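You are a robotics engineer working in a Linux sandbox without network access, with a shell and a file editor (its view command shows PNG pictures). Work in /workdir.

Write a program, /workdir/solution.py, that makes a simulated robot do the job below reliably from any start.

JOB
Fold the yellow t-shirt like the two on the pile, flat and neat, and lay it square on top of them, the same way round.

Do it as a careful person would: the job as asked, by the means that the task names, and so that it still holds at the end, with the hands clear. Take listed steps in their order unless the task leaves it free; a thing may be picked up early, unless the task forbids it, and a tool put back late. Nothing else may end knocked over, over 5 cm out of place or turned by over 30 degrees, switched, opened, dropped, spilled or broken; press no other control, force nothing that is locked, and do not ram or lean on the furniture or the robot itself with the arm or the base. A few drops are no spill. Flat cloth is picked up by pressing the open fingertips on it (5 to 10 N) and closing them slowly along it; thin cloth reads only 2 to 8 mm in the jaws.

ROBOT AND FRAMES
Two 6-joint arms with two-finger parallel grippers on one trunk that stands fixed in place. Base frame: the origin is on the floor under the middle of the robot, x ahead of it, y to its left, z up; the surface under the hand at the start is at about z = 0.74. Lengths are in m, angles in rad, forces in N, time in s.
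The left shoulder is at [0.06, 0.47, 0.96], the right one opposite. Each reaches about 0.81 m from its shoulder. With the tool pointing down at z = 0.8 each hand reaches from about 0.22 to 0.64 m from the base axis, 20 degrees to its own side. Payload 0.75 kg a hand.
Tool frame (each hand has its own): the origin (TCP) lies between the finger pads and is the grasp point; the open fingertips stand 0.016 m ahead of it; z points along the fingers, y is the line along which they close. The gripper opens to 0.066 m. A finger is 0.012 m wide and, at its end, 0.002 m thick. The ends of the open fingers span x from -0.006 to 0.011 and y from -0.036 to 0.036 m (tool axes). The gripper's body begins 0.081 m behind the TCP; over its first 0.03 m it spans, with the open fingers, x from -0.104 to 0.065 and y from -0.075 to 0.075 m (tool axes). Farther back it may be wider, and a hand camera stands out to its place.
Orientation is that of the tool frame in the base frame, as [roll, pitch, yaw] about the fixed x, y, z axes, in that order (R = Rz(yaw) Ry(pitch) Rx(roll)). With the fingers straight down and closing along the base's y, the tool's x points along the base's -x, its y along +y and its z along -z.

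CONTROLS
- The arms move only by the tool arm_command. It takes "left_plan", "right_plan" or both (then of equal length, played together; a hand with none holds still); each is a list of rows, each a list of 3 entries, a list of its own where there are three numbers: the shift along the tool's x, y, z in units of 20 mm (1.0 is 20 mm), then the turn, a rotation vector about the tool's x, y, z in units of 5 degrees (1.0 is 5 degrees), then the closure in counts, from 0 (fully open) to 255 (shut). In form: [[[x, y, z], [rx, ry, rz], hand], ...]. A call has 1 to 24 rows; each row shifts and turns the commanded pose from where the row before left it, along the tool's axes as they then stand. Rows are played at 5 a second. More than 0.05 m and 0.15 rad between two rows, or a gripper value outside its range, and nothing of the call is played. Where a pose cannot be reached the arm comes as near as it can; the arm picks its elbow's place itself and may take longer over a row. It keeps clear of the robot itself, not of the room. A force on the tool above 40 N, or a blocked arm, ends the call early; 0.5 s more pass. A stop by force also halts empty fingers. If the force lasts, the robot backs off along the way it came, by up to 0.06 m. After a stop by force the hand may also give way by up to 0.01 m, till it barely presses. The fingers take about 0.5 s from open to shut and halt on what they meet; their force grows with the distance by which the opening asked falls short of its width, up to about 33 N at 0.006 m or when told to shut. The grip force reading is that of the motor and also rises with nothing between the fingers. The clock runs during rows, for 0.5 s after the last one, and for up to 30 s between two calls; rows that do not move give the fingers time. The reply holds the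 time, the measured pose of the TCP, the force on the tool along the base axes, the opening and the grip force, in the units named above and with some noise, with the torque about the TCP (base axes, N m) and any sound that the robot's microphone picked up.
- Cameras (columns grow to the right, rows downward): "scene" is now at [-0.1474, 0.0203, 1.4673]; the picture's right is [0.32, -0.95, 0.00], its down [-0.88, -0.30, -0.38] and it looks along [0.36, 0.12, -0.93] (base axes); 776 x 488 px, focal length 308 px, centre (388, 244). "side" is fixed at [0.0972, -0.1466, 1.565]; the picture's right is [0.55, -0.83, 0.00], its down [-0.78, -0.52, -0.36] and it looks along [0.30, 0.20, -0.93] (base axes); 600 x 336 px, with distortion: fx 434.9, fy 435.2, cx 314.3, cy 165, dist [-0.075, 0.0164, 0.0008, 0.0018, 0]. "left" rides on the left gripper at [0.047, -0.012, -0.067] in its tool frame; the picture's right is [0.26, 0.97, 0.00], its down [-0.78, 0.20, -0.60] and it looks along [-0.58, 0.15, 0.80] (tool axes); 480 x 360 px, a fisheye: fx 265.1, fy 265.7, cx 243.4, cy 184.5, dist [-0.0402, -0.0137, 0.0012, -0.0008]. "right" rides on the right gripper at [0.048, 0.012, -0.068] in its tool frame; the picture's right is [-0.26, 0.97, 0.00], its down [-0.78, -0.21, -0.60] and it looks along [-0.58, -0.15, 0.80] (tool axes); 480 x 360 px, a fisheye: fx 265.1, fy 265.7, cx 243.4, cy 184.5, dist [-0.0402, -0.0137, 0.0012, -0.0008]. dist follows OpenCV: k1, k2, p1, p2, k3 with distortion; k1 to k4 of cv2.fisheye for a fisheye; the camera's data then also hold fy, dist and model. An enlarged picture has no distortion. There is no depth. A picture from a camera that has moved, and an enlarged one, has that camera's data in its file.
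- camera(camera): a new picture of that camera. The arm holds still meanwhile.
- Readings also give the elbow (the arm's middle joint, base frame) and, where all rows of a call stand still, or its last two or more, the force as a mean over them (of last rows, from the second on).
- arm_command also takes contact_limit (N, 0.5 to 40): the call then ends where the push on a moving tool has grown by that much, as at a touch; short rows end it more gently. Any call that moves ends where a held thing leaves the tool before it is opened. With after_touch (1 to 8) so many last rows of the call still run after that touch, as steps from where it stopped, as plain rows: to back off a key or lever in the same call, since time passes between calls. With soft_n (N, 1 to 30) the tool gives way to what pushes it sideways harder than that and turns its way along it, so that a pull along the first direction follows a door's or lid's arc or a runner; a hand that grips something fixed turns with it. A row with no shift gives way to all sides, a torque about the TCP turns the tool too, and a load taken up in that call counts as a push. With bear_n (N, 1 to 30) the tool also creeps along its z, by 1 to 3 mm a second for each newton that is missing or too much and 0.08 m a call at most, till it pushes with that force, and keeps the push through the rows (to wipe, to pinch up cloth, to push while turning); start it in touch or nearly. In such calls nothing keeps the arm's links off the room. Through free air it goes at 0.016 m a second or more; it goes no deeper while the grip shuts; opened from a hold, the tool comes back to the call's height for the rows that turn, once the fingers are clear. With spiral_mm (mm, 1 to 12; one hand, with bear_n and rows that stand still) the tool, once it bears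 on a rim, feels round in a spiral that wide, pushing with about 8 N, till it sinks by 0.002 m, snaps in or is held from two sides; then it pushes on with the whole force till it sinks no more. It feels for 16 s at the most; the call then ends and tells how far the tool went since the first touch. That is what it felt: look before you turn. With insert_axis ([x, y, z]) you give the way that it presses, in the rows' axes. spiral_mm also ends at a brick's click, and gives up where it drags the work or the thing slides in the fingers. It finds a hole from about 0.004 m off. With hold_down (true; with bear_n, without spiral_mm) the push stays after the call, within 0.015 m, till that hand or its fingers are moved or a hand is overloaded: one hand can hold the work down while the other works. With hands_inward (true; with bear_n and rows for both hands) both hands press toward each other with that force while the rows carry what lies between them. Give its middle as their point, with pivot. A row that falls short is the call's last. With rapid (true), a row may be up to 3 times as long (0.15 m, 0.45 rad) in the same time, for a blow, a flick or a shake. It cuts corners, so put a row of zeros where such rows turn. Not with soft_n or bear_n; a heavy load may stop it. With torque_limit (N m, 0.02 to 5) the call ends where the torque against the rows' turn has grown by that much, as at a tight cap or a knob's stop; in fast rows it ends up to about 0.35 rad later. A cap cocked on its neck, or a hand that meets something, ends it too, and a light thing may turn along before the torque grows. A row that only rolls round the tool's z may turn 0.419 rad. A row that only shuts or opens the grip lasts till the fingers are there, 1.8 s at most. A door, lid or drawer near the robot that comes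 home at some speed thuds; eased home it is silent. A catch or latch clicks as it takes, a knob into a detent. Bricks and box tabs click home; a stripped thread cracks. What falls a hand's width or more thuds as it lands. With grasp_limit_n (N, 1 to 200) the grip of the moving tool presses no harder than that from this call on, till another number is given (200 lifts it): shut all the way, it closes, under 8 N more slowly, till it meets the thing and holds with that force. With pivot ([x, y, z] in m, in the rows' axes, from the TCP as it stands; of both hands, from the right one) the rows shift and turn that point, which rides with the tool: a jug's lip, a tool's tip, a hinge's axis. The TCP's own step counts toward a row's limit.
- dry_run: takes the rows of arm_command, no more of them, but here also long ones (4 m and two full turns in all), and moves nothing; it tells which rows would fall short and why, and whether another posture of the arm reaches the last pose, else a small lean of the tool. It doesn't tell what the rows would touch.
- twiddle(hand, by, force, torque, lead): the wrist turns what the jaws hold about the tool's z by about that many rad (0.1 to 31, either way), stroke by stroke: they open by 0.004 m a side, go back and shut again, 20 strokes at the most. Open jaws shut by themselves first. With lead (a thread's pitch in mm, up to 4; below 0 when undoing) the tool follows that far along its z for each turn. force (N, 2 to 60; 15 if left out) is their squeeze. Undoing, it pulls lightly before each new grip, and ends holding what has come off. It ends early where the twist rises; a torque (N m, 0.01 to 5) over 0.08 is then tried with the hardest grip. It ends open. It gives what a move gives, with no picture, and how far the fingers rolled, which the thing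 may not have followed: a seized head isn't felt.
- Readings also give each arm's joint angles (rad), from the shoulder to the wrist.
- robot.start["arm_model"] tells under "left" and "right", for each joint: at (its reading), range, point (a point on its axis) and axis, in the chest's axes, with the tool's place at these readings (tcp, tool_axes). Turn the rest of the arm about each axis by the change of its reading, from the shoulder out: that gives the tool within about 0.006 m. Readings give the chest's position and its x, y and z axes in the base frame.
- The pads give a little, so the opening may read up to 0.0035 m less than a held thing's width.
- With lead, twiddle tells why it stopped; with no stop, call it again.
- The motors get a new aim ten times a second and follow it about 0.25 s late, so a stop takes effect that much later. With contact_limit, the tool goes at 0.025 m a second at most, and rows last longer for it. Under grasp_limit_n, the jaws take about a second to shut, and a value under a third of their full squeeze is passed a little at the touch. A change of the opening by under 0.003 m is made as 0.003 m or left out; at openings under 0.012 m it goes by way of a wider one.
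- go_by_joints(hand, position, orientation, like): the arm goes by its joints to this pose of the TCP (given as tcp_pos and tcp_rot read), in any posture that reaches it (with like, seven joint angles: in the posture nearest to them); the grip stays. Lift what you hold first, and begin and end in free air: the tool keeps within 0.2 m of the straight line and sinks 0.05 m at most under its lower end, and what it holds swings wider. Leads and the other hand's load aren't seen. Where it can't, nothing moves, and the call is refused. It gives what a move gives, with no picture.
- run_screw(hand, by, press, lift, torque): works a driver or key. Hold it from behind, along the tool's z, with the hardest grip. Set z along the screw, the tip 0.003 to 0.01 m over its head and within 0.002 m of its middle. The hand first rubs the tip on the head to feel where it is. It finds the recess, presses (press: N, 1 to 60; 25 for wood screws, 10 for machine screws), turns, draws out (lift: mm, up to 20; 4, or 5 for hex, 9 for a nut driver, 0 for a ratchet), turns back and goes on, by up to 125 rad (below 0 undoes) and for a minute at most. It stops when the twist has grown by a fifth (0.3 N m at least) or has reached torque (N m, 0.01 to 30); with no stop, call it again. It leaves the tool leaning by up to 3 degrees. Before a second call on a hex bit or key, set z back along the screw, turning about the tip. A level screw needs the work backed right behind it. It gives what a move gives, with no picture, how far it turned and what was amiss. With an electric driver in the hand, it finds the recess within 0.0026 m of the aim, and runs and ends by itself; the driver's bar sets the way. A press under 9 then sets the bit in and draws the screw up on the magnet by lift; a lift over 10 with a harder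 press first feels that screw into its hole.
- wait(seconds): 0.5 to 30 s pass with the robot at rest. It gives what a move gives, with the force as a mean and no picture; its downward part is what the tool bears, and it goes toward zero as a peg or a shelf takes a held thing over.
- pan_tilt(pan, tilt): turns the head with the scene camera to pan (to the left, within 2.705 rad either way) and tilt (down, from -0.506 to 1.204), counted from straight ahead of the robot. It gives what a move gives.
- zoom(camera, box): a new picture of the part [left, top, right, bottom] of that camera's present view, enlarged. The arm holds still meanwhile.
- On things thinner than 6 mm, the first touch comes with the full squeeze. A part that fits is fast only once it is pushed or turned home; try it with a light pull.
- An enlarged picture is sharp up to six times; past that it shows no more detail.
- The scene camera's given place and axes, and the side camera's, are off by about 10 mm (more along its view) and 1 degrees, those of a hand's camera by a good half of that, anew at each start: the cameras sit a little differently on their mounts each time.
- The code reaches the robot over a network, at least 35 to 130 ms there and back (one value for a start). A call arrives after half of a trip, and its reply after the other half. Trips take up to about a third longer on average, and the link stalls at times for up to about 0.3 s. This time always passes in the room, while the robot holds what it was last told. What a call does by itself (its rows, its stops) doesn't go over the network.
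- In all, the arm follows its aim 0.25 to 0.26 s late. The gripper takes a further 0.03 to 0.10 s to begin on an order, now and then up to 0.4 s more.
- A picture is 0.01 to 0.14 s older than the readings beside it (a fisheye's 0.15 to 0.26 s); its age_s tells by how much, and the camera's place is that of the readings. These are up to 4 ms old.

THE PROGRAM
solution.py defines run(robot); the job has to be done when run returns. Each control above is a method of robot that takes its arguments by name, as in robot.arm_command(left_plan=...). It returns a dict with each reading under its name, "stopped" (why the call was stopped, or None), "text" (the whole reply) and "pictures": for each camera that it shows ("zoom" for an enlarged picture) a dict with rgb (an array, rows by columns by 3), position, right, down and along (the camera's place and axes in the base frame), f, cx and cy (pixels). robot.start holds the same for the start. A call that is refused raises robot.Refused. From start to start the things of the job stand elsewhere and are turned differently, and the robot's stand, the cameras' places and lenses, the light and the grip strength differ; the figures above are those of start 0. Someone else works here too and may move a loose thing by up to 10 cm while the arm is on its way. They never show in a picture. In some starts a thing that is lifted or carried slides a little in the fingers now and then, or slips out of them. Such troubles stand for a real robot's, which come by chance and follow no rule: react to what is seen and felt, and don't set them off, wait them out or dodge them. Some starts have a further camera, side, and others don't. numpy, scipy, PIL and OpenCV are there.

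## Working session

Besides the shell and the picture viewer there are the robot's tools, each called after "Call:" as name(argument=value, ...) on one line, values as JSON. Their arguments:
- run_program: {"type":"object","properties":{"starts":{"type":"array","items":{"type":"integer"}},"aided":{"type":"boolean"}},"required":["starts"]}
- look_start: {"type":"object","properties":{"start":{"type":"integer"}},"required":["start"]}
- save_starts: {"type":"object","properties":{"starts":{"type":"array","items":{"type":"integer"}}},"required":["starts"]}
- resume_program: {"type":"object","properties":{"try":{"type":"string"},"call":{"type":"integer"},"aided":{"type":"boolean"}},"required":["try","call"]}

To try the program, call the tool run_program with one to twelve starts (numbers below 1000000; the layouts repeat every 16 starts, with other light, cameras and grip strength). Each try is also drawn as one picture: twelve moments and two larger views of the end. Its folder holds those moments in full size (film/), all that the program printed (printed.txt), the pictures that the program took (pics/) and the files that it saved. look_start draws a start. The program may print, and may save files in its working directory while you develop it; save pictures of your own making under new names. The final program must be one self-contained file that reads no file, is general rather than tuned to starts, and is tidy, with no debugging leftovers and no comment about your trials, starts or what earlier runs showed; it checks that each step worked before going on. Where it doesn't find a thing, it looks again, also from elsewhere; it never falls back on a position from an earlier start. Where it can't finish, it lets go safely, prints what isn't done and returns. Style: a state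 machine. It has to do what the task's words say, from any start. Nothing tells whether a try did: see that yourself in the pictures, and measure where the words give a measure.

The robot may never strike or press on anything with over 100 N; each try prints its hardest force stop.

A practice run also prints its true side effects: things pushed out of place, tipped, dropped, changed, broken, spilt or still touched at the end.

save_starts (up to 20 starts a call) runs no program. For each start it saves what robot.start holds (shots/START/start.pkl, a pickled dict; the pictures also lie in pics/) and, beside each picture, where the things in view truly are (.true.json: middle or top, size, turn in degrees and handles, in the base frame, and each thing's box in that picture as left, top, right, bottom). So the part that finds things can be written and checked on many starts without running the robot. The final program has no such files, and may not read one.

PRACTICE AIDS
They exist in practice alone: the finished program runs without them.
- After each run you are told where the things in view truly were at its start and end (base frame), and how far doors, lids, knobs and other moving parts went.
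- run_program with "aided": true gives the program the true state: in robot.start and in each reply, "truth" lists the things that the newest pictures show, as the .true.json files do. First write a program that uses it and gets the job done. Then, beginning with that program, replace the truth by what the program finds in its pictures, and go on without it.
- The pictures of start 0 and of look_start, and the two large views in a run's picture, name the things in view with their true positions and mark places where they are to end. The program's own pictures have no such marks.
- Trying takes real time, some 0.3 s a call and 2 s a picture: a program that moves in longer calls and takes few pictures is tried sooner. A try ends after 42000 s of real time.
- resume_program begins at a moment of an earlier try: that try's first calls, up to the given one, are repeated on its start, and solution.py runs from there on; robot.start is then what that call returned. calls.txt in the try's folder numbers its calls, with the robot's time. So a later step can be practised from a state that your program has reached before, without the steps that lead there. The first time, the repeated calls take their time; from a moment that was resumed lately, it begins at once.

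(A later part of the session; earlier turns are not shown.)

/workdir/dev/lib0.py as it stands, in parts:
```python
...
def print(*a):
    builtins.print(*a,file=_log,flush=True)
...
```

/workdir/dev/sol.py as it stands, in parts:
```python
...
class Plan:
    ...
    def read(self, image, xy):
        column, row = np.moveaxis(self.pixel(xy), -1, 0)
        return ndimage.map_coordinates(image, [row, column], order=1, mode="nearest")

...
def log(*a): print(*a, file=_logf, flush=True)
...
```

```bash
cd /workdir; cat dev/src/e_plan.py; cat dev/src/d_shirt.py
```

```text
# ---------------------------------------------------------------- planning

# The hands' way as (v, height) when they lay the shirt open: its body goes down away from the robot,
# then they draw back, which turns the collar out from under it.
LAY_OPEN = [(-0.3, 0.31), (-0.23, 0.25), (0.05, 0.125), (0.03, 0.085), (-0.035, 0.02)]
# Their way as (u, height) when they hold a crease: out to the other crease, and back over what is laid.
TUCK = [(0.06, 0.33), (0.055, 0.295), (-0.094, 0.157), (-0.064, 0.117), (0.01, 0.05), (0.038, 0.032), (0.055, 0.02)]
TUCK_TURN = 4                                   # the first waypoint after the other crease has formed
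TUCK_EXTRA = np.array([0.007, -0.002])            # how much more cloth lies between the creases at the collar and the hem
# Their way as (u, height) when they hold a strip's edge and lay its other side open.
UNFOLD = [(-0.2, 0.34), (-0.22, 0.3), (0.04, 0.045)]
# Their way as (v, height) over the pile's middle when they hold the strip by its fold.
STACK = [(-0.115, 0.228), (-0.115, 0.193), (-0.113, 0.168), (-0.088, 0.145), (0.042, 0.05), (0.067, 0.028)]
STACK_TOUCH = 2                                 # the first waypoint at which the shirt touches the pile
RIDGE = 0.072                                   # the v of the ridge that these grips leave
CREASE_SPAN, CREASE_MIDDLE = 0.325, 0.208       # distance and middle (v) of the two grips on a crease
CREASE_SLACK, FOLD_SLACK = 0.5, 0.3

# The fingers come down width apart along across, with their middle lead beyond the point meet on
# which they shut. The hand may turn by slack from that; roll lowers the finger on the across side.
# Where they then hold less than least, they try again one step farther into the cloth.
Grip = namedtuple("Grip", "meet across width lead slack roll step least pitch", defaults=(ANY_CLOTH, 0.3))
Posture = namedtuple("Posture", "cost place rot")


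def edge_grip(edge, out, depth):
    """One finger stays on the cloth while the other sweeps the edge up against it."""
    width = depth + 0.018
    return Grip(edge - out * depth, out, width, width / 2, 0.9, 0.1, -0.005 * out)


def end_grip(end, out, depth):
    """The fingers come down on both sides of something that sticks out, leaning away from the folds behind it."""
    return Grip(end - out * depth, left_of(out), 0.03 + depth, 0.006, 0.9, 0.0, -0.007 * out, pitch=0.55)


def crease_grip(middle, across, inward, slack):
    """Both fingers come down on the cloth and gather a ridge along the shirt."""
    return Grip(middle, across, 0.042, 0.006, slack, 0.0, 0.002 * inward, TWO_LAYERS)


def loose_grip(middle, along, inward):
    """Both fingers come down on the cloth and gather it, whichever way suits the hand."""
    return Grip(middle, along, 0.042, 0.0, 1.3, 0.0, 0.003 * inward)


def fold_grip(middle, along, inward):
    """Both fingers come down on the strip and gather a ridge across it, with the side that is tucked under."""
    return Grip(middle, along, 0.058, 0.006, FOLD_SLACK, 0.0, 0.004 * inward, FOUR_LAYERS)


def postures_for(hand, grip, pile):
    """The postures in which a hand can make a grip, best first."""
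    turn, flip, pitch = (a.ravel() for a in np.meshgrid(
        np.linspace(-grip.slack, grip.slack, 9), [-1, 1], np.arange(0.1, STEEPEST_PITCH + 0.01, 0.1)))
    across = angle_of(grip.across) + turn
    yaw = across + flip * np.pi / 2
    rot = Rotation.from_euler("ZYX", np.column_stack([yaw, np.pi - pitch, -flip * grip.roll]))
    place = grip.meet + grip.lead * heading(across).T
    tip = np.column_stack([place, np.full(len(place), TABLE_Z + grip.width / 2 * np.sin(grip.roll))])
    margin = np.minimum(reach_margin(hand, tip, rot), reach_margin(hand, at(grip.meet, 0.0), rot))
    fingers = [[0, side * grip.width / 2, z] for side in SIDES for z in (0, -0.02)]
    hull = tip[:, None] + np.vstack([HAND_HULL, fingers]) @ rot.as_matrix().transpose(0, 2, 1)
    in_pile = np.minimum(depth_in(pile.corners(0.018), hull), TABLE_Z + PILE_HEIGHT + 0.012 - hull[..., 2])
    away = np.abs(wrap(yaw - azimuth(hand, grip.meet)))
    cost = (turn / grip.slack) ** 2 + 2 * (pitch - grip.pitch) ** 2 + 0.3 * away + 40 * np.maximum(0.02 - margin, 0)
    cost += 150 * np.maximum(in_pile.max(1), 0)
    clear = (in_pile.max(1) < 0.004) & (depth_in_deck(hull) < 0)
    clear &= hull[:, :len(HAND_HULL), 2].min(1) > TABLE_Z + 0.008
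    usable = np.flatnonzero((margin > 0.002) & clear & (away < 1.6))
    return [Posture(cost[i], place[i], rot[int(i)]) for i in usable[np.argsort(cost[usable])]]


def cost_of(postures):
    return sum(posture.cost for posture in postures)


def choose_postures(grips, pile):
    """The best postures for a grip by each hand that keep the arms apart; none where there are none."""
    options = [postures_for(hand, grip, pile) for hand, grip in grips.items()]
    for room, choice in itertools.product((0.064, 0.055), sorted(itertools.product(*options), key=cost_of)):
        poses = {hand: (at(posture.place, 0.0), posture.rot) for hand, posture in zip(grips, choice)}
        if len(poses) == 1 or hands_gap(*poses.values()) > 0.012 and forearms_gap(poses) > room:
            return dict(zip(grips, choice))
    return {}


def sides_for(along):
    """For each hand, the side of a frame with this direction that lies toward it."""
    return dict(zip(HANDS, SIDES if along[0] > 0 else SIDES[::-1]))


class Spots:
    """Ways in which a frame could lie on the table, to be rated together."""

    def __init__(self, table, pile, origins, turns):
        self.table, self.pile, self.origin = table, pile, np.atleast_2d(origins)
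        self.v = heading(np.atleast_1d(turns)).T
        self.sides = sides_for(self.v.mean(0))
        self.pile_shift = np.zeros(2)
        self.cost = 0.06 * np.abs(wrap(np.atleast_1d(turns), np.pi))

    @classmethod
    def everywhere(cls, table, pile, direction):
        turns = direction + np.radians(np.arange(-50, 51, 5))
        x, y, turn = (a.ravel() for a in np.meshgrid(np.arange(0.2, 0.75, 0.01), np.arange(-0.3, 0.4, 0.01), turns))
        return cls(table, pile, np.column_stack([x, y]), turn)

    def world(self, u, v):
        return self.origin + u * self.v[:, ::-1] * [-1, 1] + v * self.v

    def want(self, margin, enough, weight=1.0):
        """A margin costs a little under enough, and much under zero."""
        self.cost += weight * (np.maximum(enough - margin, 0) + 10 * np.maximum(-margin, 0))

    def on_table(self, u, v, inside=0.0, weight=1.0):
        self.want(depth_in(self.table, self.world(u, v)) - inside, 0.02, weight)

    def off_pile(self, points):
        corners = self.pile.corners(0.015)
        corners = cv2.convexHull(np.float32(np.vstack([corners, corners + self.pile_shift])))[:, 0]
        self.want(-np.max([depth_in(corners, self.world(u, v)) for u, v in points], 0), 0.02, 2.0)

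    def before_deck(self, u, v, room):
        self.want(self.world(u, v)[:, 0] - DECK_X - room, 0.02)

    def in_reach(self, hands, points, weight=1.0):
        """One of the hands is to reach all the points, each given as (u, v, height)."""
        margins = [[best_margin(hand, self.world(u, v), height) for u, v, height in points] for hand in hands]
        self.want(np.min(margins, 1).max(0) - 0.005, 0.04, weight)

    def pinch_margin(self, hand, u, v, turns, slack):
        """The reach to spare for a pinch in which the fingers point within slack of one of these turns from v."""
        way = self.world(u, v) - SHOULDER[hand][:2]
        margins = []
        for turn, pitch in itertools.product(turns, (0.5, STEEPEST_PITCH)):
            yaw = angle_of(self.v.T) + turn
            yaw += np.clip(wrap(angle_of(way.T) - yaw), -slack, slack)
            wrist = way + WRIST[2] * np.sin(pitch) * heading(yaw).T
            height = TABLE_Z - WRIST[2] * np.cos(pitch) - SHOULDER[hand][2]
            margins.append(wrist_range(height) - np.linalg.norm(wrist, axis=1))
        return np.max(margins, 0) - 0.005

    def best(self):
        index = self.cost.argmin()
        return Frame(self.origin[index], self.v[index])


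def laying_margin(frame):
    """The reach that the hands have to spare when they lay the shirt on a pile with this frame."""
    return min(best_margin(hand, frame.world([side * 0.06, v]), PILE_HEIGHT + height) - 0.004
               for hand, side in sides_for(frame.v).items() for v, height in STACK)


def fetching_shift(table, pile):
    """The shortest slide along the pile's cross axis that brings it well within the reach of both hands."""
    if laying_margin(pile.frame) > 0.004:
        return np.zeros(2)
    for enough, way in itertools.product((0.03, 0.01), sorted(np.arange(-0.3, 0.3, 0.005), key=abs)):
        shift = way * pile.frame.u
        on_table = depth_in(table, pile.corners() + shift).min() > -0.02
        if on_table and laying_margin(Frame(pile.frame.origin + shift, pile.frame.v)) > enough:
            return shift
    raise StepFailed("the pile cannot be brought within the reach of both hands")


def strip_spot(table, pile, side, collar_hand, hem_hand):
    """Where the shirt is to lie with its sides tucked under, its collar away from the robot."""
    spots = Spots.everywhere(table, pile, np.pi)
    spots.pile_shift = fetching_shift(table, pile)
    for edge in SIDES:
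        spots.on_table(edge * (CREASE + 0.02), 0.0, 0.005)
        spots.on_table(edge * CREASE, LENGTH, -0.01)
        spots.off_pile([(edge * (CREASE + 0.04), v) for v in np.linspace(0.0, LENGTH, 8)])
        spots.before_deck(edge * CREASE, LENGTH, 0.065)
    for hand, end in ((collar_hand, -1), (hem_hand, 1)):
        v = CREASE_MIDDLE + end * (CREASE_SPAN / 2 + 0.015)
        spots.in_reach([hand], [(side * u, v, height) for u, height in TUCK])
    for hand, edge in spots.sides.items():
        spots.want(spots.pinch_margin(hand, edge * 0.06, HALF_LENGTH, [-edge * np.pi / 2], FOLD_SLACK), 0.03)
        spots.off_pile([(edge * (CREASE + 0.06), HALF_LENGTH)])
    return spots.best(), spots.cost.min()


def unfolding_spot(table, pile, side, collar_hand, hem_hand):
    """Where a strip is to lie when it is laid down from one edge, so that its other side lies open."""
    spots = Spots.everywhere(table, pile, np.pi)
    for u, v in ((CREASE, 0.0), (CREASE, LENGTH - 0.02), (-HALF_WIDTH, 0.04), (-HALF_WIDTH, LENGTH - 0.02)):
        spots.on_table(side * u, v)
    spots.off_pile([(-side * SLEEVE_END[0], SLEEVE_END[1])]
                   + [(side * u, v) for u in (CREASE + 0.03, -HALF_WIDTH) for v in np.linspace(0.0, LENGTH, 8)])
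    spots.before_deck(-side * CREASE, LENGTH, 0.115)
    for hand, end in ((collar_hand, -1), (hem_hand, 1)):
        v = CREASE_MIDDLE + end * CREASE_SPAN / 2
        spots.in_reach([hand], [(side * u, v, height) for u, height in UNFOLD], 0.5)
        spots.want(spots.pinch_margin(hand, -side * CREASE, v, [np.pi], CREASE_SLACK) - 0.01, 0.05, 0.7)
    return spots.best(), spots.cost.min()


def hem_spot(table, pile):
    """Where the shirt is to lie, its collar away from the robot, when it is laid down from its hem."""
    spots = Spots.everywhere(table, pile, np.pi)
    for hand, side in spots.sides.items():
        spots.on_table(side * SHOULDER_END[0], SHOULDER_END[1], 0.01)
        spots.on_table(side * HALF_WIDTH, LENGTH, 0.015)
        spots.off_pile([(side * SLEEVE_END[0], SLEEVE_END[1])]
                       + [(side * u, v) for u in (0.05, HALF_WIDTH) for v in np.linspace(0.05, LENGTH, 7)])
        spots.before_deck(side * CREASE, 0.0, 0.06)
        spots.before_deck(side * HALF_WIDTH, LENGTH, 0.07)
        spots.in_reach([hand], [(side * HEM_GRIP, 0.0, 0.39), (side * HEM_GRIP, LENGTH - 0.025, 0.015)])
    return spots.best()


def opening_spot(table, pile, span):
    """Where two hands, span apart, are to end when they lay the shirt away from the robot.

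    From there they are to reach one of its creases, the hand on the pile's side at the hem.
    """
    spots = Spots.everywhere(table, pile, 0.0)
    pile_side = np.sign(pile.frame.origin[1])
    spots.cost += np.abs(spots.origin - [0.53, -0.1 * pile_side]) @ [0.3, 0.1]
    for hand, side in spots.sides.items():
        spots.on_table(side * span / 2, 0.0, -0.015)
        spots.on_table(side * HALF_WIDTH, -0.24, 0.0, 0.3)
        spots.off_pile([(side * (span / 2 + 0.04), 0.0)]
                       + [(side * u, v) for u in (0.05, HALF_WIDTH) for v in np.linspace(-0.26, 0.03, 6)])
        spots.before_deck(side * HALF_WIDTH, -0.29, 0.02)
        spots.in_reach([hand], [(side * span / 2, 0.0, 0.02), (side * span / 2, -0.31, 0.3)])
    margins = [[spots.pinch_margin(hand, crease * CREASE, -0.17 if side == pile_side else 0.07, [0.0], CREASE_SLACK)
                for hand, side in spots.sides.items()] for crease in SIDES]
    spots.want(np.min(margins, 1).max(0) - 0.01, 0.05, 0.7)
    return spots.best()
# ---------------------------------------------------------------- the shirt

# Its pattern, in a Frame whose origin lies between the collar's tips.
HALF_WIDTH, LENGTH, ARMPIT = 0.145, 0.385, 0.16
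COLLAR_TIP = 0.047
SHOULDER_END = np.array([0.115, 0.04])
SLEEVE_END = np.array([0.2, 0.13])
UPPER_HALF = np.array([[0.0, 0.004], [COLLAR_TIP, -0.002], [0.06, 0.011], [0.14, 0.048], [0.22, 0.097], [0.182, 0.166]])
SLEEVE_AXIS = 0.5
CREASE, HALF_LENGTH = 0.078, 0.195              # where the long creases start at the shoulders, and the cross fold
HEM_GRIP = 0.127
PRINT_OFFSET = -0.004                           # the u of the print's middle
SIDES = (1, -1)

Match = namedtuple("Match", "frame score")


def pattern_of(halves):
    """Points along the outline with their outward normals, from each side's lines of corners.

    The lines are given as for the side with positive u, and run from the collar toward the hem.
    """
    points, normals = [], []
    for side, lines in halves.items():
        for line in lines:
            for start, end in zip(line, line[1:]):
                way = np.subtract(end, start)
                count = max(round(np.linalg.norm(way) / 0.008), 1)
                points += [(start + way * (i + 0.5) / count) * [side, 1] for i in range(count)]
                normals += [-left_of(unit(way)) * [side, 1]] * count
    return np.array(points), np.array(normals)


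HEM_PATTERN = pattern_of({side: [[(HALF_WIDTH, LENGTH - 0.12), (HALF_WIDTH, LENGTH), (0.0, LENGTH)]] for side in SIDES})
UPPER_PATTERN = pattern_of({side: [UPPER_HALF] for side in SIDES})


def find_print(plan, outline):
    """The blue of the print on the shirt's chest: blue patches that lie within the yellow outline's hull."""
    hull = plan.fill(cv2.convexHull(outline.astype(np.float32))[:, 0])
    inner = cv2.erode(hull.astype(np.uint8), disc(0.006 / plan.cell))
    labels, count = ndimage.label(blue_mask(plan))
    shares = ndimage.mean(inner, labels, np.arange(1, count + 1)) if count else []
    return np.isin(labels, np.flatnonzero(np.asarray(shares) > 0.5) + 1).astype(np.uint8)


def from_line(values):
    """How far evenly spaced values lie from the straight line that most of them follow."""
    slope, offset = siegelslopes(values)
    return values - offset - slope * np.arange(len(values))


class Shirt:
    """The yellow shirt as one picture shows it."""

    def __init__(self, plan):
        self.plan = plan
        yellow = yellow_mask(plan)
        outline = plan.world(largest_contour(yellow))
        if area_of(outline) < 0.005:
            raise NotFound("the yellow shirt is not in view")
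        motif = find_print(plan, outline)
        self.shows_print = motif.sum() * plan.cell ** 2 > 1e-4
        self.print_centre = plan.xy[motif > 0].mean(0) if self.shows_print else np.zeros(2)
        near = cv2.dilate(motif, disc(0.02 / plan.cell))
        outline = plan.world(largest_contour(
            yellow | near & cv2.morphologyEx(yellow | motif, cv2.MORPH_CLOSE, disc(0.02 / plan.cell))))
        self.area = area_of(outline)
        self.mask = plan.fill(outline)
        self.outline = resampled(outline)
        self.centre = plan.xy[self.mask].mean(0)
        self.distance = plan.cell * (ndimage.distance_transform_edt(~self.mask)
                                     - ndimage.distance_transform_edt(self.mask))

    def _fit(self, pattern, poses, slack):
        """For each pose of a pattern, the share of its points that lie on an edge facing their way."""
        v = np.stack([np.cos(poses[:, 2]), np.sin(poses[:, 2])], -1)[:, None]
        u = v[..., ::-1] * [-1, 1]
        points = poses[:, None, :2] + pattern[0][:, :1] * u + pattern[0][:, 1:] * v
        normals = pattern[1][:, :1] * u + pattern[1][:, 1:] * v
        outer, inner = (self.plan.read(self.distance, points + normals * step) for step in (0.003, -0.003))
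        misfit = np.hypot((outer + inner) / 2, 2 * np.minimum(outer - inner - 0.003, 0))
        return np.exp(-(misfit / slack) ** 2).mean(1)

    def match(self, pattern):
        """The frame in which a pattern fits the outline best."""
        middle = pattern[0].mean(0)
        pattern = (pattern[0] - middle, pattern[1])
        normals = outward_normals(self.outline, 8)[::2]
        poses = []
        for point, normal in zip(pattern[0][::3], pattern[1][::3]):
            angles = np.arctan2(normals[:, 1], normals[:, 0]) - angle_of(normal[::-1])
            v = heading(angles).T
            poses.append(np.column_stack([self.outline[::2] - point[0] * v[:, ::-1] * [-1, 1] - point[1] * v, angles]))
        poses = np.vstack(poses)
        steps = np.stack(np.meshgrid(*[np.arange(-2, 3)] * 3), -1).reshape(-1, 3)
        matches = []
        for pose in poses[np.argsort(-self._fit(pattern, poses, 0.012))[:12]]:
            for size in (0.004, 0.002, 0.0007):
                tried = pose + steps * [size, size, 8 * size]
                shares = self._fit(pattern, tried, 0.008)
                pose = tried[shares.argmax()]
            frame = Frame(pose[:2], heading(pose[2]))
            matches.append(Match(Frame(frame.world(-middle), frame.v), shares.max()))
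        return max(matches, key=lambda match: match.score)

    def collar(self, axis):
        """The frame between the collar's two tips, near the top of another frame's axis, and how far they stand out."""
        points = axis.local(self.outline)
        bulge = ((self.outline - (np.roll(self.outline, 6, 0) + np.roll(self.outline, -6, 0)) / 2)
                 * outward_normals(self.outline, 6)).sum(1)
        near = np.flatnonzero((points[:, 1] < points[np.abs(points[:, 0]) < 0.07, 1].min() + 0.03) & (np.abs(points[:, 0]) < 0.1))
        first, second = (a.ravel() for a in np.meshgrid(near, near))
        apart, middle = points[second] - points[first], (points[first] + points[second]) / 2
        fits = (np.abs(apart[:, 0] - 2 * COLLAR_TIP) < 0.017) & (np.abs(apart[:, 1]) < 0.022) & (np.abs(middle[:, 0]) < 0.04)
        scores = fits * np.sqrt(np.maximum(bulge[first], 0) * np.maximum(bulge[second], 0))
        return Match(Frame(axis.world(middle[scores.argmax()]), axis.v), scores.max())

    def side_edge(self, frame, side, low, high):
        """How far out the outline lies on one side, at stations along the shirt."""
        u, v = frame.local(self.outline).T
        return np.array([np.max(side * u[np.abs(v - station) < 0.005], initial=-1.0)
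                         for station in np.arange(low, high + 1e-6, 0.01)])

    def end_edge(self, frame, end, u):
        """Where the outline crosses the line u, at the collar's end (-1) or the hem's (1)."""
        across, v = frame.local(self.outline).T
        return end * np.max(end * v[np.abs(across - u) < 0.003], initial=-1.0)

    def far_ends(self):
        """The two points of a heap that lie farthest apart, the nearer first, each with the way it sticks out.

        On the side away from the camera the outline is that of raised cloth, which truly lies nearer.
        """
        camera = self.plan.view.position
        slant = (self.outline - camera[:2]) / (camera[2] - TABLE_Z)
        facing = (outward_normals(self.outline, 8) * slant).sum(1) / np.linalg.norm(slant, axis=1)
        points = self.outline - slant * (0.028 * np.maximum(facing, 0) ** 1.5)[:, None]
        gaps = np.linalg.norm(points[:, None] - points, axis=-1)
        ends = sorted(np.unravel_index(gaps.argmax(), gaps.shape), key=lambda i: points[i, 0])
        return [(points[i], self.way_out(self.outline[i])) for i in ends]

    def way_out(self, end):
        """The way in which the cloth sticks out at a point of its outline."""
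        cloth = self.plan.xy[self.mask]
        return unit(end - cloth[np.linalg.norm(cloth - end, axis=1) < 0.04].mean(0))

    def sleeve_end(self, frame, side):
        """The middle of what lies farthest out along one sleeve."""
        points = frame.local(self.outline)
        extent = points @ [side * np.cos(SLEEVE_AXIS), np.sin(SLEEVE_AXIS)] - (points[:, 1] > ARMPIT + 0.05)
        return self.tip_by(extent - 3 * np.maximum(HALF_WIDTH + 0.01 - side * points[:, 0], 0))

    def tip_by(self, extent):
        """The middle of the piece of the outline whose points have the greatest extent."""
        near = np.linalg.norm(self.outline - self.outline[extent.argmax()], axis=1) < 0.07
        return self.outline[near & (extent > extent.max() - 0.008)].mean(0)

    def sleeve_ends(self, hem):
        """The ends of both sleeves, or none.

        They are found by the hem's frame, else by the pattern of the shirt's top or as narrow parts that stick out.
        """
        if hem:
            extents = [side * hem.local(self.outline)[:, 0] for side in SIDES]
            return [self.tip_by(extent) for extent in extents] if np.max(extents, 1).min() > HALF_WIDTH + 0.025 else []
        frame, score = self.match(UPPER_PATTERN)
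        log(f"   upper {score:.2f}")  #D
        if score > 0.6 and self.area > 0.05:
            return [self.sleeve_end(frame, side) for side in SIDES]
        extent = self.plan.read(self.plan.cell * ndimage.distance_transform_edt(self.distance > -0.048), self.outline)
        other = extent * (np.linalg.norm(self.outline - self.tip_by(extent), axis=1) > 0.2)
        return [self.tip_by(extent), self.tip_by(other)] if other.max() > 0.09 and self.area > 0.04 else []

    def has_moved(self, plan):
        """Whether a newer picture, with the hands in it, shows yellow cloth where there was none."""
        lit = plan.rgb[..., 1] > 0.45 * np.median(self.plan.rgb[self.mask, 1])
        seen = plan.xy[(yellow_mask(plan) > 0) & lit]
        return (self.plan.read(self.distance, seen) > 0.008).sum() * plan.cell ** 2 > 0.0006
```

```bash
cd /workdir; cat dev/src/z_debug.py; cat dev/x_par.py; cat dev/x_run.py dev/x_var.py; cat dev/x_e.py; grep -n "span" runs/061_start160/log.txt | head -20
```

```text
import time as _time, os as _os, pickle as _pickle
np.set_printoptions(precision=3, suppress=True, linewidth=200)
_t0 = _time.time(); _logf = open('log.txt', 'a'); _shots = []
def log(*a): print(*a, file=_logf, flush=True)
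def log_move(arms, rows):
    r = arms.reading
    log(f"  . t={r['time_s']} real={_time.time()-_t0:.0f} n={len(rows)}", *[f"{h[0]}:{arms.measured(h).tip} lag{np.round(arms.lag(h)*1000).astype(int)} F{np.round(r[h+'_ft_force']).astype(int)} o={r[h+'_opening']*1000:.1f}" for h in rows[0]])
def log_truth(reply, tag=''):
    t = [x for x in reply.get('truth') or [] if 'own_corners' in x]
    if 'PILES' in globals(): log('   piles', [(x['name'][:8], x['centre'], x.get('yaw')) for x in reply.get('truth') or [] if 'own_corners' not in x])
    if t: log('   truth', tag, t[0]['own_corners'], t[0]['neck'], 'open', t[0]['lies_open'], 'top', t[0]['top_z'], 'corners', [c[:2] for c in t[0]['corners']])
    b = [x for x in reply.get('truth') or [] if 'blue' in x['name']]
    if t and b and np.linalg.norm(np.subtract(t[0]['centre'], b[0]['centre'])) < 0.09:
        f = Frame(b[0]['centre'][:2], -heading(np.radians(b[0]['yaw'] + 90)))
        log('   TRUE on pile: corners', (1000 * f.local(t[0]['corners'])).round().tolist(), 'centre', (1000 * f.local(t[0]['centre'])).round(), 'neck', (1000 * f.local(t[0]['neck'])).round(), 'own', (1000 * f.local(t[0]['own_corners'])).round().tolist(), 'top', t[0]['top_z'], 'pile', b[0]['centre'], b[0]['yaw'])
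def keep(rgb, tag='', S=390):
    im = np.ascontiguousarray(rgb[:, :, ::-1]); cv2.imwrite(f'v{len(_shots):02d}_{tag.split(" ")[0]}.jpg', im); k = min(S/im.shape[1], S/im.shape[0])
    im = cv2.resize(im, None, fx=k, fy=k, interpolation=cv2.INTER_AREA)[:S, :S]
    o = np.zeros((S, S, 3), np.uint8); o[:im.shape[0], :im.shape[1]] = im
    cv2.putText(o, f"{len(_shots)} {tag}", (3, 14), 0, .48, (255, 0, 0), 2); _shots.append(o)
    t = _shots + [o*0]*(-len(_shots) % 4)
    cv2.imwrite('mont0.jpg', np.vstack([np.hstack(t[i:i+4]) for i in range(0, len(t), 4)]))
def dump(name, obj): _pickle.dump(obj, open(name + '.pkl', 'wb'))
def start_no():
    import re; return int(re.search(r'start(\d+)', _os.getcwd()).group(1))
class Counted:
    def __init__(s, r, n=0): s.r = r; s.start = r.start; s.n = n; s.last = r.start; s.Refused = getattr(r, 'Refused', Exception)
    def __getattr__(s, k):
        def f(**kw):
            out = getattr(s.r, k)(**kw); s.n += 1; s.last = out; return out
        return f
def show(m, tag=None):
    P = m.shirt.plan; im = P.rgb.copy()
    if m.pile: cv2.polylines(im, [np.round(P.pixel(m.pile.corners())).astype(np.int32)], True, (255, 0, 0), 1)
    keep(im, tag or m.state_name); log_truth(m.robot.last, 'look')
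def checkpoint(m, state):
    m.state_name = state.__name__; n = getattr(m.robot, 'n', 0)
    log(f"STATE {state.__name__} call={n} t={m.arms.reading['time_s']} real={_time.time()-_t0:.0f}")
    def plain(x):
        if isinstance(x, Waypoint): return ('Waypoint', tuple(x))
        if isinstance(x, (Frame, Box, Shirt, Plan, View, Arms)): return (type(x).__name__, {k: plain(v) for k, v in vars(x).items() if k not in ('robot', 'xy')})
        if isinstance(x, dict): return {k: plain(v) for k, v in x.items()}
        return x
    dump(f'ck{n:03d}', {k: plain(v.__name__ if k == 'lookout' else v) for k, v in vars(m).items() if k not in ('robot', 'head_poses', 'first')})
def restore(m, path):
    def rich(x):
        if isinstance(x, tuple) and len(x) == 2 and isinstance(x[0], str):
            if x[0] == 'Waypoint': return Waypoint(*x[1])
            o = object.__new__(globals()[x[0]]); vars(o).update(rich(x[1]))
            if x[0] == 'Plan':
                st = (o.count - np.arange(2*o.count))*o.cell; o.xy = np.stack(np.meshgrid(o.centre[0]+st, o.centre[1]+st, indexing='ij'), -1)
            return o
        if isinstance(x, dict): return {k: rich(v) for k, v in x.items()}
        return x
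    vars(m).update(rich(_pickle.load(open(path, 'rb')))); m.arms.robot = m.robot
    if isinstance(getattr(m, 'lookout', 0), str): m.lookout = getattr(m, m.lookout)
    return getattr(m, m.state_name, None)

class Still:
    """answers moves with the present reading, to rebuild the commanded pose after a resume"""
    def __init__(s, r): s.r = r
    def arm_command(s, **k): return s.r
def resumed(robot, run, n, ck=None):
    c = Counted(robot, n); m = Folder(c) if 'left_tcp_pos' in robot.start else None
    if m is None: c.start = c.wait(seconds=.5); m = Folder(c)
    reading = c.start; state = restore(m, f'/workdir/runs/{run}/ck{(n if ck is None else ck):03d}.pkl'); m.arms.reading = reading
    return m, state
def go(m, state, stop=(), limit=60):
    global checkpoint
    plain, t0 = checkpoint, m.arms.reading['time_s']
    def checkpoint(m, state):
        plain(m, state)
        if state.__name__ in stop or m.arms.reading['time_s'] > t0 + limit: raise KeyboardInterrupt
    m.first = state
    try: m.run()
    except KeyboardInterrupt: pass
    except Exception:
        import traceback; log(traceback.format_exc())

def log_packet(m):
    f = m.pile.frame; S = m.shirt
    log("   packet edges L", (1000 * S.side_edge(f, -1, -0.07, 0.07)[::2]).round(), "R", (1000 * S.side_edge(f, 1, -0.07, 0.07)[::2]).round(), "ends", [[round(1000 * S.end_edge(f, e, u)) for u in (-.06, 0, .06)] for e in (-1, 1)], "print", (1000 * f.local(S.print_centre)).round())
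def variant():
    k = int(open('/workdir/tmp/cnt').read()); open('/workdir/tmp/cnt', 'w').write(str(k + 1)); log('VARIANT', k); return k

def hand_views(m, grips):
    if 'HAND_VIEWS' not in globals(): return
    out = {h: (m.robot.camera(camera=h)['pictures'][h], tuple(m.arms.measured(h)), m.arms.offset[h]) for h in grips}
    dump(f'hv{m.robot.n:03d}', dict(views=out, outline=m.shirt.outline, state=m.state_name))

_checkpoint=checkpoint
def checkpoint(m,state):
    _checkpoint(m,state)
    t=m.arms.reading['time_s']
    if t>LIMIT and state.__name__ in ('open_heap','hang_by_sleeves','hang_by_hem','hang_by_crease') or t>LIMIT+70: raise KeyboardInterrupt
def run(robot):
    globals().update(VARIANTS.get(start_no(),{}))
    try: Folder(Counted(robot)).run()
    except BaseException:
        import traceback; log(traceback.format_exc()[-900:])
LIMIT=150
VARIANTS={}
def run(robot):
    k=variant(); G=globals()
    try:
        if k==0:
            m,s=resumed(robot,'060_start160',45)
            m.span=m.arms.span(); m.lift(.07)
            while m.span<.32:
                m.span=min(m.span+.025,.325); m.along_crease([(.05,.07)]); log('   span',m.arms.span(),m.span)
                if m.arms.span()<m.span-.018: break
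            keep(m.zoom_on(m.spot.world([0,.2]),.22,.03).rgb,'low')
            if m.arms.span()>.3:
                m.along_crease([(0.04, 0.2), TUCK[0]]); log('   span',m.arms.span(),m.span)
                keep(m.zoom_on(m.spot.world([0,.2]),.22,.2).rgb,'high')
        if k==1:
            m,s=resumed(robot,'060_start161',12); go(m,s,('assess',),40)
        if k==2:
            m,s=resumed(robot,'060_start155',52); go(m,s,('finish',),60)
    except Exception:
        import traceback; log(traceback.format_exc())
4:   span 0.2522472976319328 0.26248518536477417
6:   span 0.2706446724724789 0.2874851853647742
8:   span 0.2843360924521751 0.3124851853647742
```

```bash
cd /workdir/dev; cat > spans.py <<'E'
import re,glob,numpy as np,sys
for d in sorted(glob.glob('/workdir/runs/0[3-9]*_start*')):
    try: L=open(d+'/log.txt').read().splitlines()
    except: continue
    for i,l in enumerate(L):
        if l.startswith('STATE stretch_crease'):
            out=[]
            for k in L[i+1:i+12]:
                if k.startswith('STATE'): break
                m=re.findall(r'[lr]:\[([^\]]*)\] lag\[([^\]]*)\]',k)
                if len(m)==2:
                    p=[np.array(a.split(),float) for a,_ in m]; g=[np.array(b.split(),float)/1000 for _,b in m]
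                    s=np.linalg.norm(p[0]-p[1]); a=np.linalg.norm(p[0]-g[0]-p[1]+g[1])
                    out.append(f'{s:.3f}({(a-s)*1000:.0f})')
            print(d[-12:],*out)
E
python3 spans.py | tail -75
```

```text
/032_start68 0.255(4) 0.327(-2) 0.333(6) 0.338(15)
/032_start77 0.226(6) 0.323(2) 0.330(8) 0.337(15)
/032_start80 0.190(4) 0.328(-3) 0.333(6) 0.341(12) 0.348(20)
/032_start81 0.243(11) 0.322(3) 0.329(10) 0.338(15)
/032_start82 0.233(5) 0.325(-0) 0.330(9) 0.336(16)
/032_start83 0.202(4) 0.326(-0) 0.330(9) 0.336(17)
/032_start85 0.232(4) 0.326(-1) 0.331(8) 0.337(16)
/032_start87 0.228(11) 0.298(28)
/032_start89 0.242(-0) 0.328(-3) 0.333(5) 0.339(15)
/032_start91 0.204(6) 0.321(5) 0.324(15)
/032_start92 0.244(3) 0.324(1) 0.332(8) 0.337(15)
/032_start94 0.143(4) 0.325(-1) 0.333(6) 0.340(13) 0.345(23)
038_start100 0.228(4) 0.326(-1) 0.332(8) 0.341(13) 0.348(20)
038_start101 0.243(3) 0.330(-4) 0.338(-0) 0.345(8) 0.351(16)
038_start103 0.240(5) 0.323(2) 0.330(10) 0.335(17)
038_start105 0.237(2) 0.328(-2) 0.332(7) 0.339(13) 0.345(23)
038_start107 0.212(5) 0.325(-0) 0.329(9) 0.334(18)
038_start108 0.229(2) 0.325(-1) 0.330(8) 0.339(14) 0.345(21)
038_start108 0.333(3) 0.326(-1) 0.334(6) 0.344(9) 0.349(18)
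038_start108 0.334(5) 0.327(-1) 0.334(5) 0.344(9) 0.351(16)
038_start109 0.215(4) 0.325(-1) 0.335(5) 0.342(11) 0.347(19)
038_start110 0.238(2) 0.328(-2) 0.337(2) 0.345(9) 0.349(18)
/038_start96 0.252(1) 0.327(-3) 0.335(5) 0.342(11) 0.348(18)
/038_start97 0.241(3) 0.325(1) 0.333(6) 0.344(10) 0.351(16)
/038_start98 0.228(4) 0.327(-2) 0.334(5) 0.340(12) 0.346(21)
/038_start98 0.335(2) 0.328(-3) 0.340(0) 0.348(4) 0.354(12)
/038_start98 0.350(1) 0.331(-7) 0.342(-4) 0.353(-0) 0.361(6)
/038_start99 0.215(2) 0.327(-1) 0.332(6) 0.339(15)
039_start111 0.196(-1) 0.329(-5) 0.334(5) 0.340(13) 0.345(22)
039_start113 0.232(6) 0.322(3) 0.328(11) 0.337(16)
039_start114 0.250(2) 0.329(-3) 0.335(4) 0.342(11) 0.347(20)
039_start115 0.207(6) 0.327(-2) 0.332(6) 0.340(13) 0.346(21)
039_start115 0.325(8) 0.326(-1) 0.333(7) 0.341(13) 0.348(18)
039_start116 0.221(4) 0.326(-2) 0.333(7) 0.338(15)
039_start117 0.239(3) 0.324(-0) 0.333(6) 0.341(12) 0.349(19)
039_start118 0.244(1) 0.328(-2) 0.332(8) 0.341(12) 0.344(22)
039_start118 0.319(5) 0.328(-2) 0.332(7) 0.339(14)
039_start119 0.257(7) 0.322(2) 0.329(9) 0.337(16)
039_start120 0.279(-0) 0.330(-4) 0.335(4) 0.342(10) 0.347(19)
039_start121 0.225(4) 0.328(-2) 0.333(7) 0.338(14)
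042_start123 0.196(4) 0.324(-0) 0.328(11) 0.334(19)
042_start124 0.196(3) 0.330(-4) 0.335(5) 0.342(12) 0.347(20)
042_start125 0.211(4) 0.326(-0) 0.332(6) 0.339(14)
042_start126 0.225(2) 0.323(2) 0.330(9) 0.336(17)
042_start127 0.199(4) 0.324(1) 0.328(11) 0.332(20)
042_start128 0.236(4) 0.325(-0) 0.333(6) 0.343(11) 0.349(18)
042_start129 0.222(4) 0.320(5) 0.327(13) 0.332(21)
042_start129 0.329(-1) 0.325(1) 0.335(5) 0.348(5) 0.357(10)
042_start130 0.229(0) 0.325(-0) 0.330(8) 0.336(18)
042_start131 0.225(5) 0.325(-0) 0.330(8) 0.337(17)
042_start134 0.257(0) 0.329(-5) 0.335(3) 0.342(11) 0.348(19)
054_start140 0.218(0) 0.330(-4) 0.332(6) 0.339(14)
054_start141 0.221(5) 0.329(-4) 0.337(1) 0.344(8) 0.350(17)
054_start141 0.322(8) 0.328(-3) 0.336(4) 0.343(10) 0.350(17)
054_start143 0.189(1) 0.327(-1) 0.332(7) 0.338(16)
054_start145 0.237(6) 0.326(-0) 0.332(7) 0.338(15)
054_start146 0.253(-0) 0.325(-0) 0.328(10) 0.334(19)
054_start147 0.202(5) 0.324(1) 0.329(9) 0.335(17)
054_start147 0.315(8) 0.324(1) 0.330(9) 0.339(14)
054_start148 0.216(6) 0.329(-4) 0.334(5) 0.339(13) 0.346(22)
054_start149 0.230(7) 0.321(4) 0.325(14) 0.332(22)
054_start150 0.246(4) 0.326(-0) 0.332(7) 0.339(14)
054_start151 0.214(9) 0.316(9) 0.322(16)
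057_start151 0.213(9) 0.313(11) 0.319(21)
058_start140 0.212(2) 0.326(-0) 0.330(9) 0.333(20)
059_start145 0.236(5) 0.325(1) 0.330(9) 0.336(16)
060_start153 0.256(1) 0.325(-0) 0.332(8) 0.340(13) 0.347(21)
060_start155 0.244(5) 0.321(5) 0.328(12) 0.333(19)
060_start156 0.265(5) 0.327(-2) 0.334(5) 0.341(12) 0.346(20)
060_start158 0.210(5) 0.325(-1) 0.332(6) 0.338(16)
060_start159 0.198(0) 0.328(-4) 0.333(6) 0.340(13) 0.345(22)
060_start160 0.237(6) 0.326(-1)
060_start162 0.266(-0) 0.329(-5) 0.336(3) 0.342(11) 0.348(19)
060_start163 0.224(7) 0.323(3) 0.328(11) 0.334(19)
```

```bash
cd /workdir; for r in 060_start160 032_start87 054_start151 032_start91 060_start153; do echo $r; grep -B4 -A3 "STATE stretch_crease" runs/$r/log.txt | cut -c1-220; done; cat dev/creases.py
```

```text
060_start160
  . t=57.7 real=774 n=16 l:[0.569 0.083 0.782] lag[-5  6 -3] F[-6  7  3] o=42.5 r:[0.336 0.086 0.789] lag[ 2 -3  4] F[ -5 -12   3] o=41.8
  . t=59.1 real=796 n=3 l:[0.577 0.076 0.743] lag[-1  4  5] F[-10   9   9] o=42.5 r:[0.337 0.089 0.742] lag[ 5 -3  4] F[ -4 -13   4] o=41.8
   roll left 0.1 T[0.11, 0.25, 0.1] right -0.5 T[-0.25, 0.15, -0.17]
  . t=61.5 real=870 n=9 l:[0.573 0.075 0.751] lag[ -5   8 -19] F[ 14 -12  -7] o=4.2 r:[0.336 0.082 0.758] lag[  2  -4 -12] F[ 6 16 -7] o=4.4
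STATE stretch_crease call=45 t=61.5 real=870
  . t=62.5 real=896 n=2 l:[0.571 0.076 0.794] lag[ -6   9 -26] F[ 2 -1 -7] o=4.2 r:[0.334 0.08  0.804] lag[  0  -6 -16] F[ 1  2 -6] o=4.4
  . t=64.5 real=940 n=6 l:[0.606 0.057 1.022] lag[  1   7 -48] F[0 1 3] o=4.2 r:[0.28  0.053 1.032] lag[  0   3 -38] F[1 6 4] o=0.0
   TEXT ['time_s: 64.5', 'stops so far: 1, the hardest at 57 N', 'stopped in row 6 (right hand): the held thing left the tool; the commanded pose is now the measured one']
032_start87
   pinch left meet [0.583 0.046] place [0.582 0.04 ] cost 0.61 fingers [ 0.544 -0.151 -0.825] y [0.268 0.963 0.   ] right meet [0.349 0.062] place [0.349 0.056] cost 0.65 fingers [ 0.644 -0.014 -0.765] y [ 0.021  1.    -
  . t=41.7 real=532 n=14 l:[0.578 0.041 0.788] lag[-4  1  3] F[-10  10   3] o=42.7 r:[0.352 0.053 0.787] lag[ 3 -3  2] F[ -5 -15   4] o=42.2
  . t=42.9 real=552 n=3 l:[0.582 0.038 0.745] lag[-3 -2  7] F[-11  11   7] o=42.7 r:[0.353 0.054 0.744] lag[ 6 -4  6] F[ -6 -14   8] o=42.0
  . t=45.3 real=629 n=9 l:[0.582 0.045 0.757] lag[ -4  -1 -13] F[ 14 -14  -7] o=4.8 r:[0.352 0.058 0.756] lag[  5  -7 -14] F[ 7 18 -9] o=3.6
STATE stretch_crease call=35 t=45.3 real=629
  . t=46.2 real=660 n=2 l:[0.58  0.047 0.801] lag[ -6   1 -19] F[ 3 -2 -7] o=4.8 r:[0.352 0.057 0.806] lag[  5  -7 -14] F[ 5 14 -6] o=3.6
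  . t=48.2 real=720 n=7 l:[0.619 0.129 1.048] lag[ -6 -11 -22] F[-2 -3 -4] o=4.8 r:[0.321 0.129 1.054] lag[ 22 -11 -16] F[ 4 -4 -6] o=3.6
   span 0.29739853875367783 asked 0.325
054_start151
   pinch left meet [0.569 0.077] place [0.569 0.071] cost 0.26 fingers [ 0.479 -0.029 -0.878] y [0.06  0.998 0.   ] right meet [0.349 0.097] place [0.351 0.091] cost 0.86 fingers [ 0.633  0.122 -0.765] y [-0.189  0.982  
  . t=43.3 real=655 n=17 l:[0.567 0.07  0.792] lag[-2 -1  7] F[ 2 -2  3] o=41.7 r:[0.352 0.085 0.782] lag[ 1 -6 -3] F[ -5 -16   4] o=41.7
  . t=44.6 real=679 n=3 l:[0.568 0.07  0.747] lag[-2 -2  9] F[-11  11   8] o=41.7 r:[0.355 0.093 0.744] lag[ 5 -3  6] F[ -5 -15  11] o=41.7
  . t=47.1 real=761 n=9 l:[0.566 0.077 0.757] lag[ -4  -1 -13] F[ 14 -13  -8] o=3.9 r:[0.351 0.094 0.75 ] lag[  2  -7 -20] F[ 5 18 -9] o=2.3
STATE stretch_crease call=34 t=47.1 real=761
  . t=48.1 real=791 n=2 l:[0.564 0.08  0.801] lag[ -6   2 -19] F[ 1  0 -6] o=3.9 r:[0.351 0.095 0.8  ] lag[  2  -7 -20] F[ 5 15 -6] o=2.3
  . t=50.5 real=857 n=7 l:[0.623 0.133 1.055] lag[ -2  -7 -15] F[ 2 -3 -4] o=3.9 r:[0.307 0.139 1.049] lag[  7  -1 -21] F[ 1 -3 -6] o=2.3
  . t=51.5 real=887 n=2 l:[0.628 0.132 1.053] lag[ -3  -8 -17] F[ 19 -17   7] o=3.9 r:[0.306 0.138 1.047] lag[ 13  -2 -23] F[ 6 14  1] o=2.3
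032_start91
   pinch left meet [0.572 0.027] place [0.574 0.032] cost 0.92 fingers [ 0.536 -0.176 -0.825] y [0.312 0.95  0.   ] right meet [0.368 0.024] place [0.367 0.03 ] cost 0.61 fingers [ 0.643  0.037 -0.765] y [-0.058  0.998  
  . t=40.4 real=530 n=14 l:[0.57  0.038 0.785] lag[-4  6  0] F[-9  8  4] o=42.0 r:[0.372 0.025 0.784] lag[ 5 -5 -1] F[ -4 -10   4] o=42.5
  . t=41.7 real=555 n=3 l:[0.578 0.031 0.745] lag[2 2 7] F[-11  12   9] o=41.8 r:[0.373 0.032 0.747] lag[ 9 -2  9] F[ -4 -11  11] o=42.3
  . t=44.6 real=644 n=9 l:[0.571 0.03  0.753] lag[ -3   8 -17] F[10 -9 -8] o=4.1 r:[0.367 0.021 0.757] lag[  3  -7 -13] F[ 5 15 -8] o=3.1
STATE stretch_crease call=35 t=44.6 real=644
  . t=45.6 real=671 n=2 l:[0.57  0.03  0.797] lag[ -4   7 -23] F[ 5 -5 -6] o=4.1 r:[0.366 0.021 0.806] lag[  2  -7 -14] F[ 2  6 -7] o=3.1
  . t=47.6 real=719 n=7 l:[0.605 0.037 1.046] lag[  0  -3 -24] F[ 1 -2 -6] o=4.1 r:[0.284 0.042 1.053] lag[  5   2 -17] F[ 2 -2 -5] o=3.1
  . t=48.7 real=741 n=2 l:[0.606 0.033 1.052] lag[ -5  -7 -18] F[-4  2 -5] o=4.1 r:[0.282 0.04  1.056] lag[ 10   0 -14] F[ 5 20  4] o=3.1
060_start153
  . t=56.2 real=671 n=16 l:[0.588 0.077 0.786] lag[-1  4  1] F[-12  10   2] o=42.0 r:[0.328 0.08  0.787] lag[-1 -2  2] F[-2 -9  3] o=42.0
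  . t=57.6 real=691 n=3 l:[0.591 0.071 0.748] lag[ 3  1 10] F[-10  10  10] o=42.0 r:[0.331 0.085 0.744] lag[2 1 6] F[ -6 -16   9] o=42.0
   roll left -0.3 T[0.21, 0.24, 0.13] right -0.2 T[-0.27, 0.1, -0.13]
  . t=60.0 real=772 n=9 l:[0.585 0.069 0.751] lag[ -2   4 -19] F[ 15 -13  -7] o=3.1 r:[0.329 0.077 0.753] lag[ -1  -1 -17] F[ 6 20 -7] o=3.3
STATE stretch_crease call=44 t=60.0 real=772
  . t=61.1 real=800 n=2 l:[0.584 0.069 0.797] lag[ -3   5 -23] F[ 3 -3 -7] o=3.1 r:[0.328 0.073 0.801] lag[ -2  -5 -19] F[ 1  2 -6] o=3.3
  . t=63.0 real=837 n=6 l:[0.606 0.051 1.049] lag[  1   1 -21] F[ 20 -17   5] o=3.1 r:[0.281 0.051 1.055] lag[  1   1 -15] F[-1 -1 -5] o=3.3
  . t=64.2 real=862 n=3 l:[0.609 0.047 1.051] lag[ -3  -3 -19] F[-1 -1 -6] o=3.1 r:[0.277 0.052 1.056] lag[  5   2 -14] F[ 6 26  6] o=3.3
import glob,re,sys
for r in sys.argv[1:]:
  for d in sorted(glob.glob(f'/workdir/runs/{r}_*')):
    L=open(d+'/log.txt').read()
    i=L.find('STATE hang_by_crease')
    if i<0: continue
    j=L.find('STATE stretch_crease',i); k=L.find('   edge',j)
    if j<0 or k<0: continue
    seg=L[i:j]; moves=[l for l in seg.splitlines() if l.startswith('  . ')]
    after=[l for l in L[j:].splitlines() if l.startswith('  . ')][0]
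    o=re.findall(r'o=([\d.]+)',after); first=re.findall(r'o=([\d.]+)',moves[2]) if len(moves)>2 else ''
    F=re.findall(r'F\[ *(-?\d+) +(-?\d+) +(-?\d+)\]',moves[1]); z=re.findall(r'(0\.7\d*) *\] lag',moves[1])
    e=[re.findall(r'-?\d+',l) for l in L[k:].splitlines()[:2]]
    pin=re.findall(r'fingers \[[^\]]*?(-0\.\d+) *\]',seg)
    w=re.findall(r'strip \[([\d.]+)',L[j:])[0]; pr=re.findall(r'strip collar.*?\[ *(-?[\d.]+).*print \[ *(-?[\d.]+)',L[j:])
    print(d.split('/')[-1].replace('start',''),'first',first,'held',o,'z',z,'Fz',[f[2] for f in F],'R' if 'RETRY' in seg else '','w',w,'held side',e[0][0],e[0][4],e[0][-1],'far',e[1][0],e[1][4],e[1][-1],pr[:1])
```

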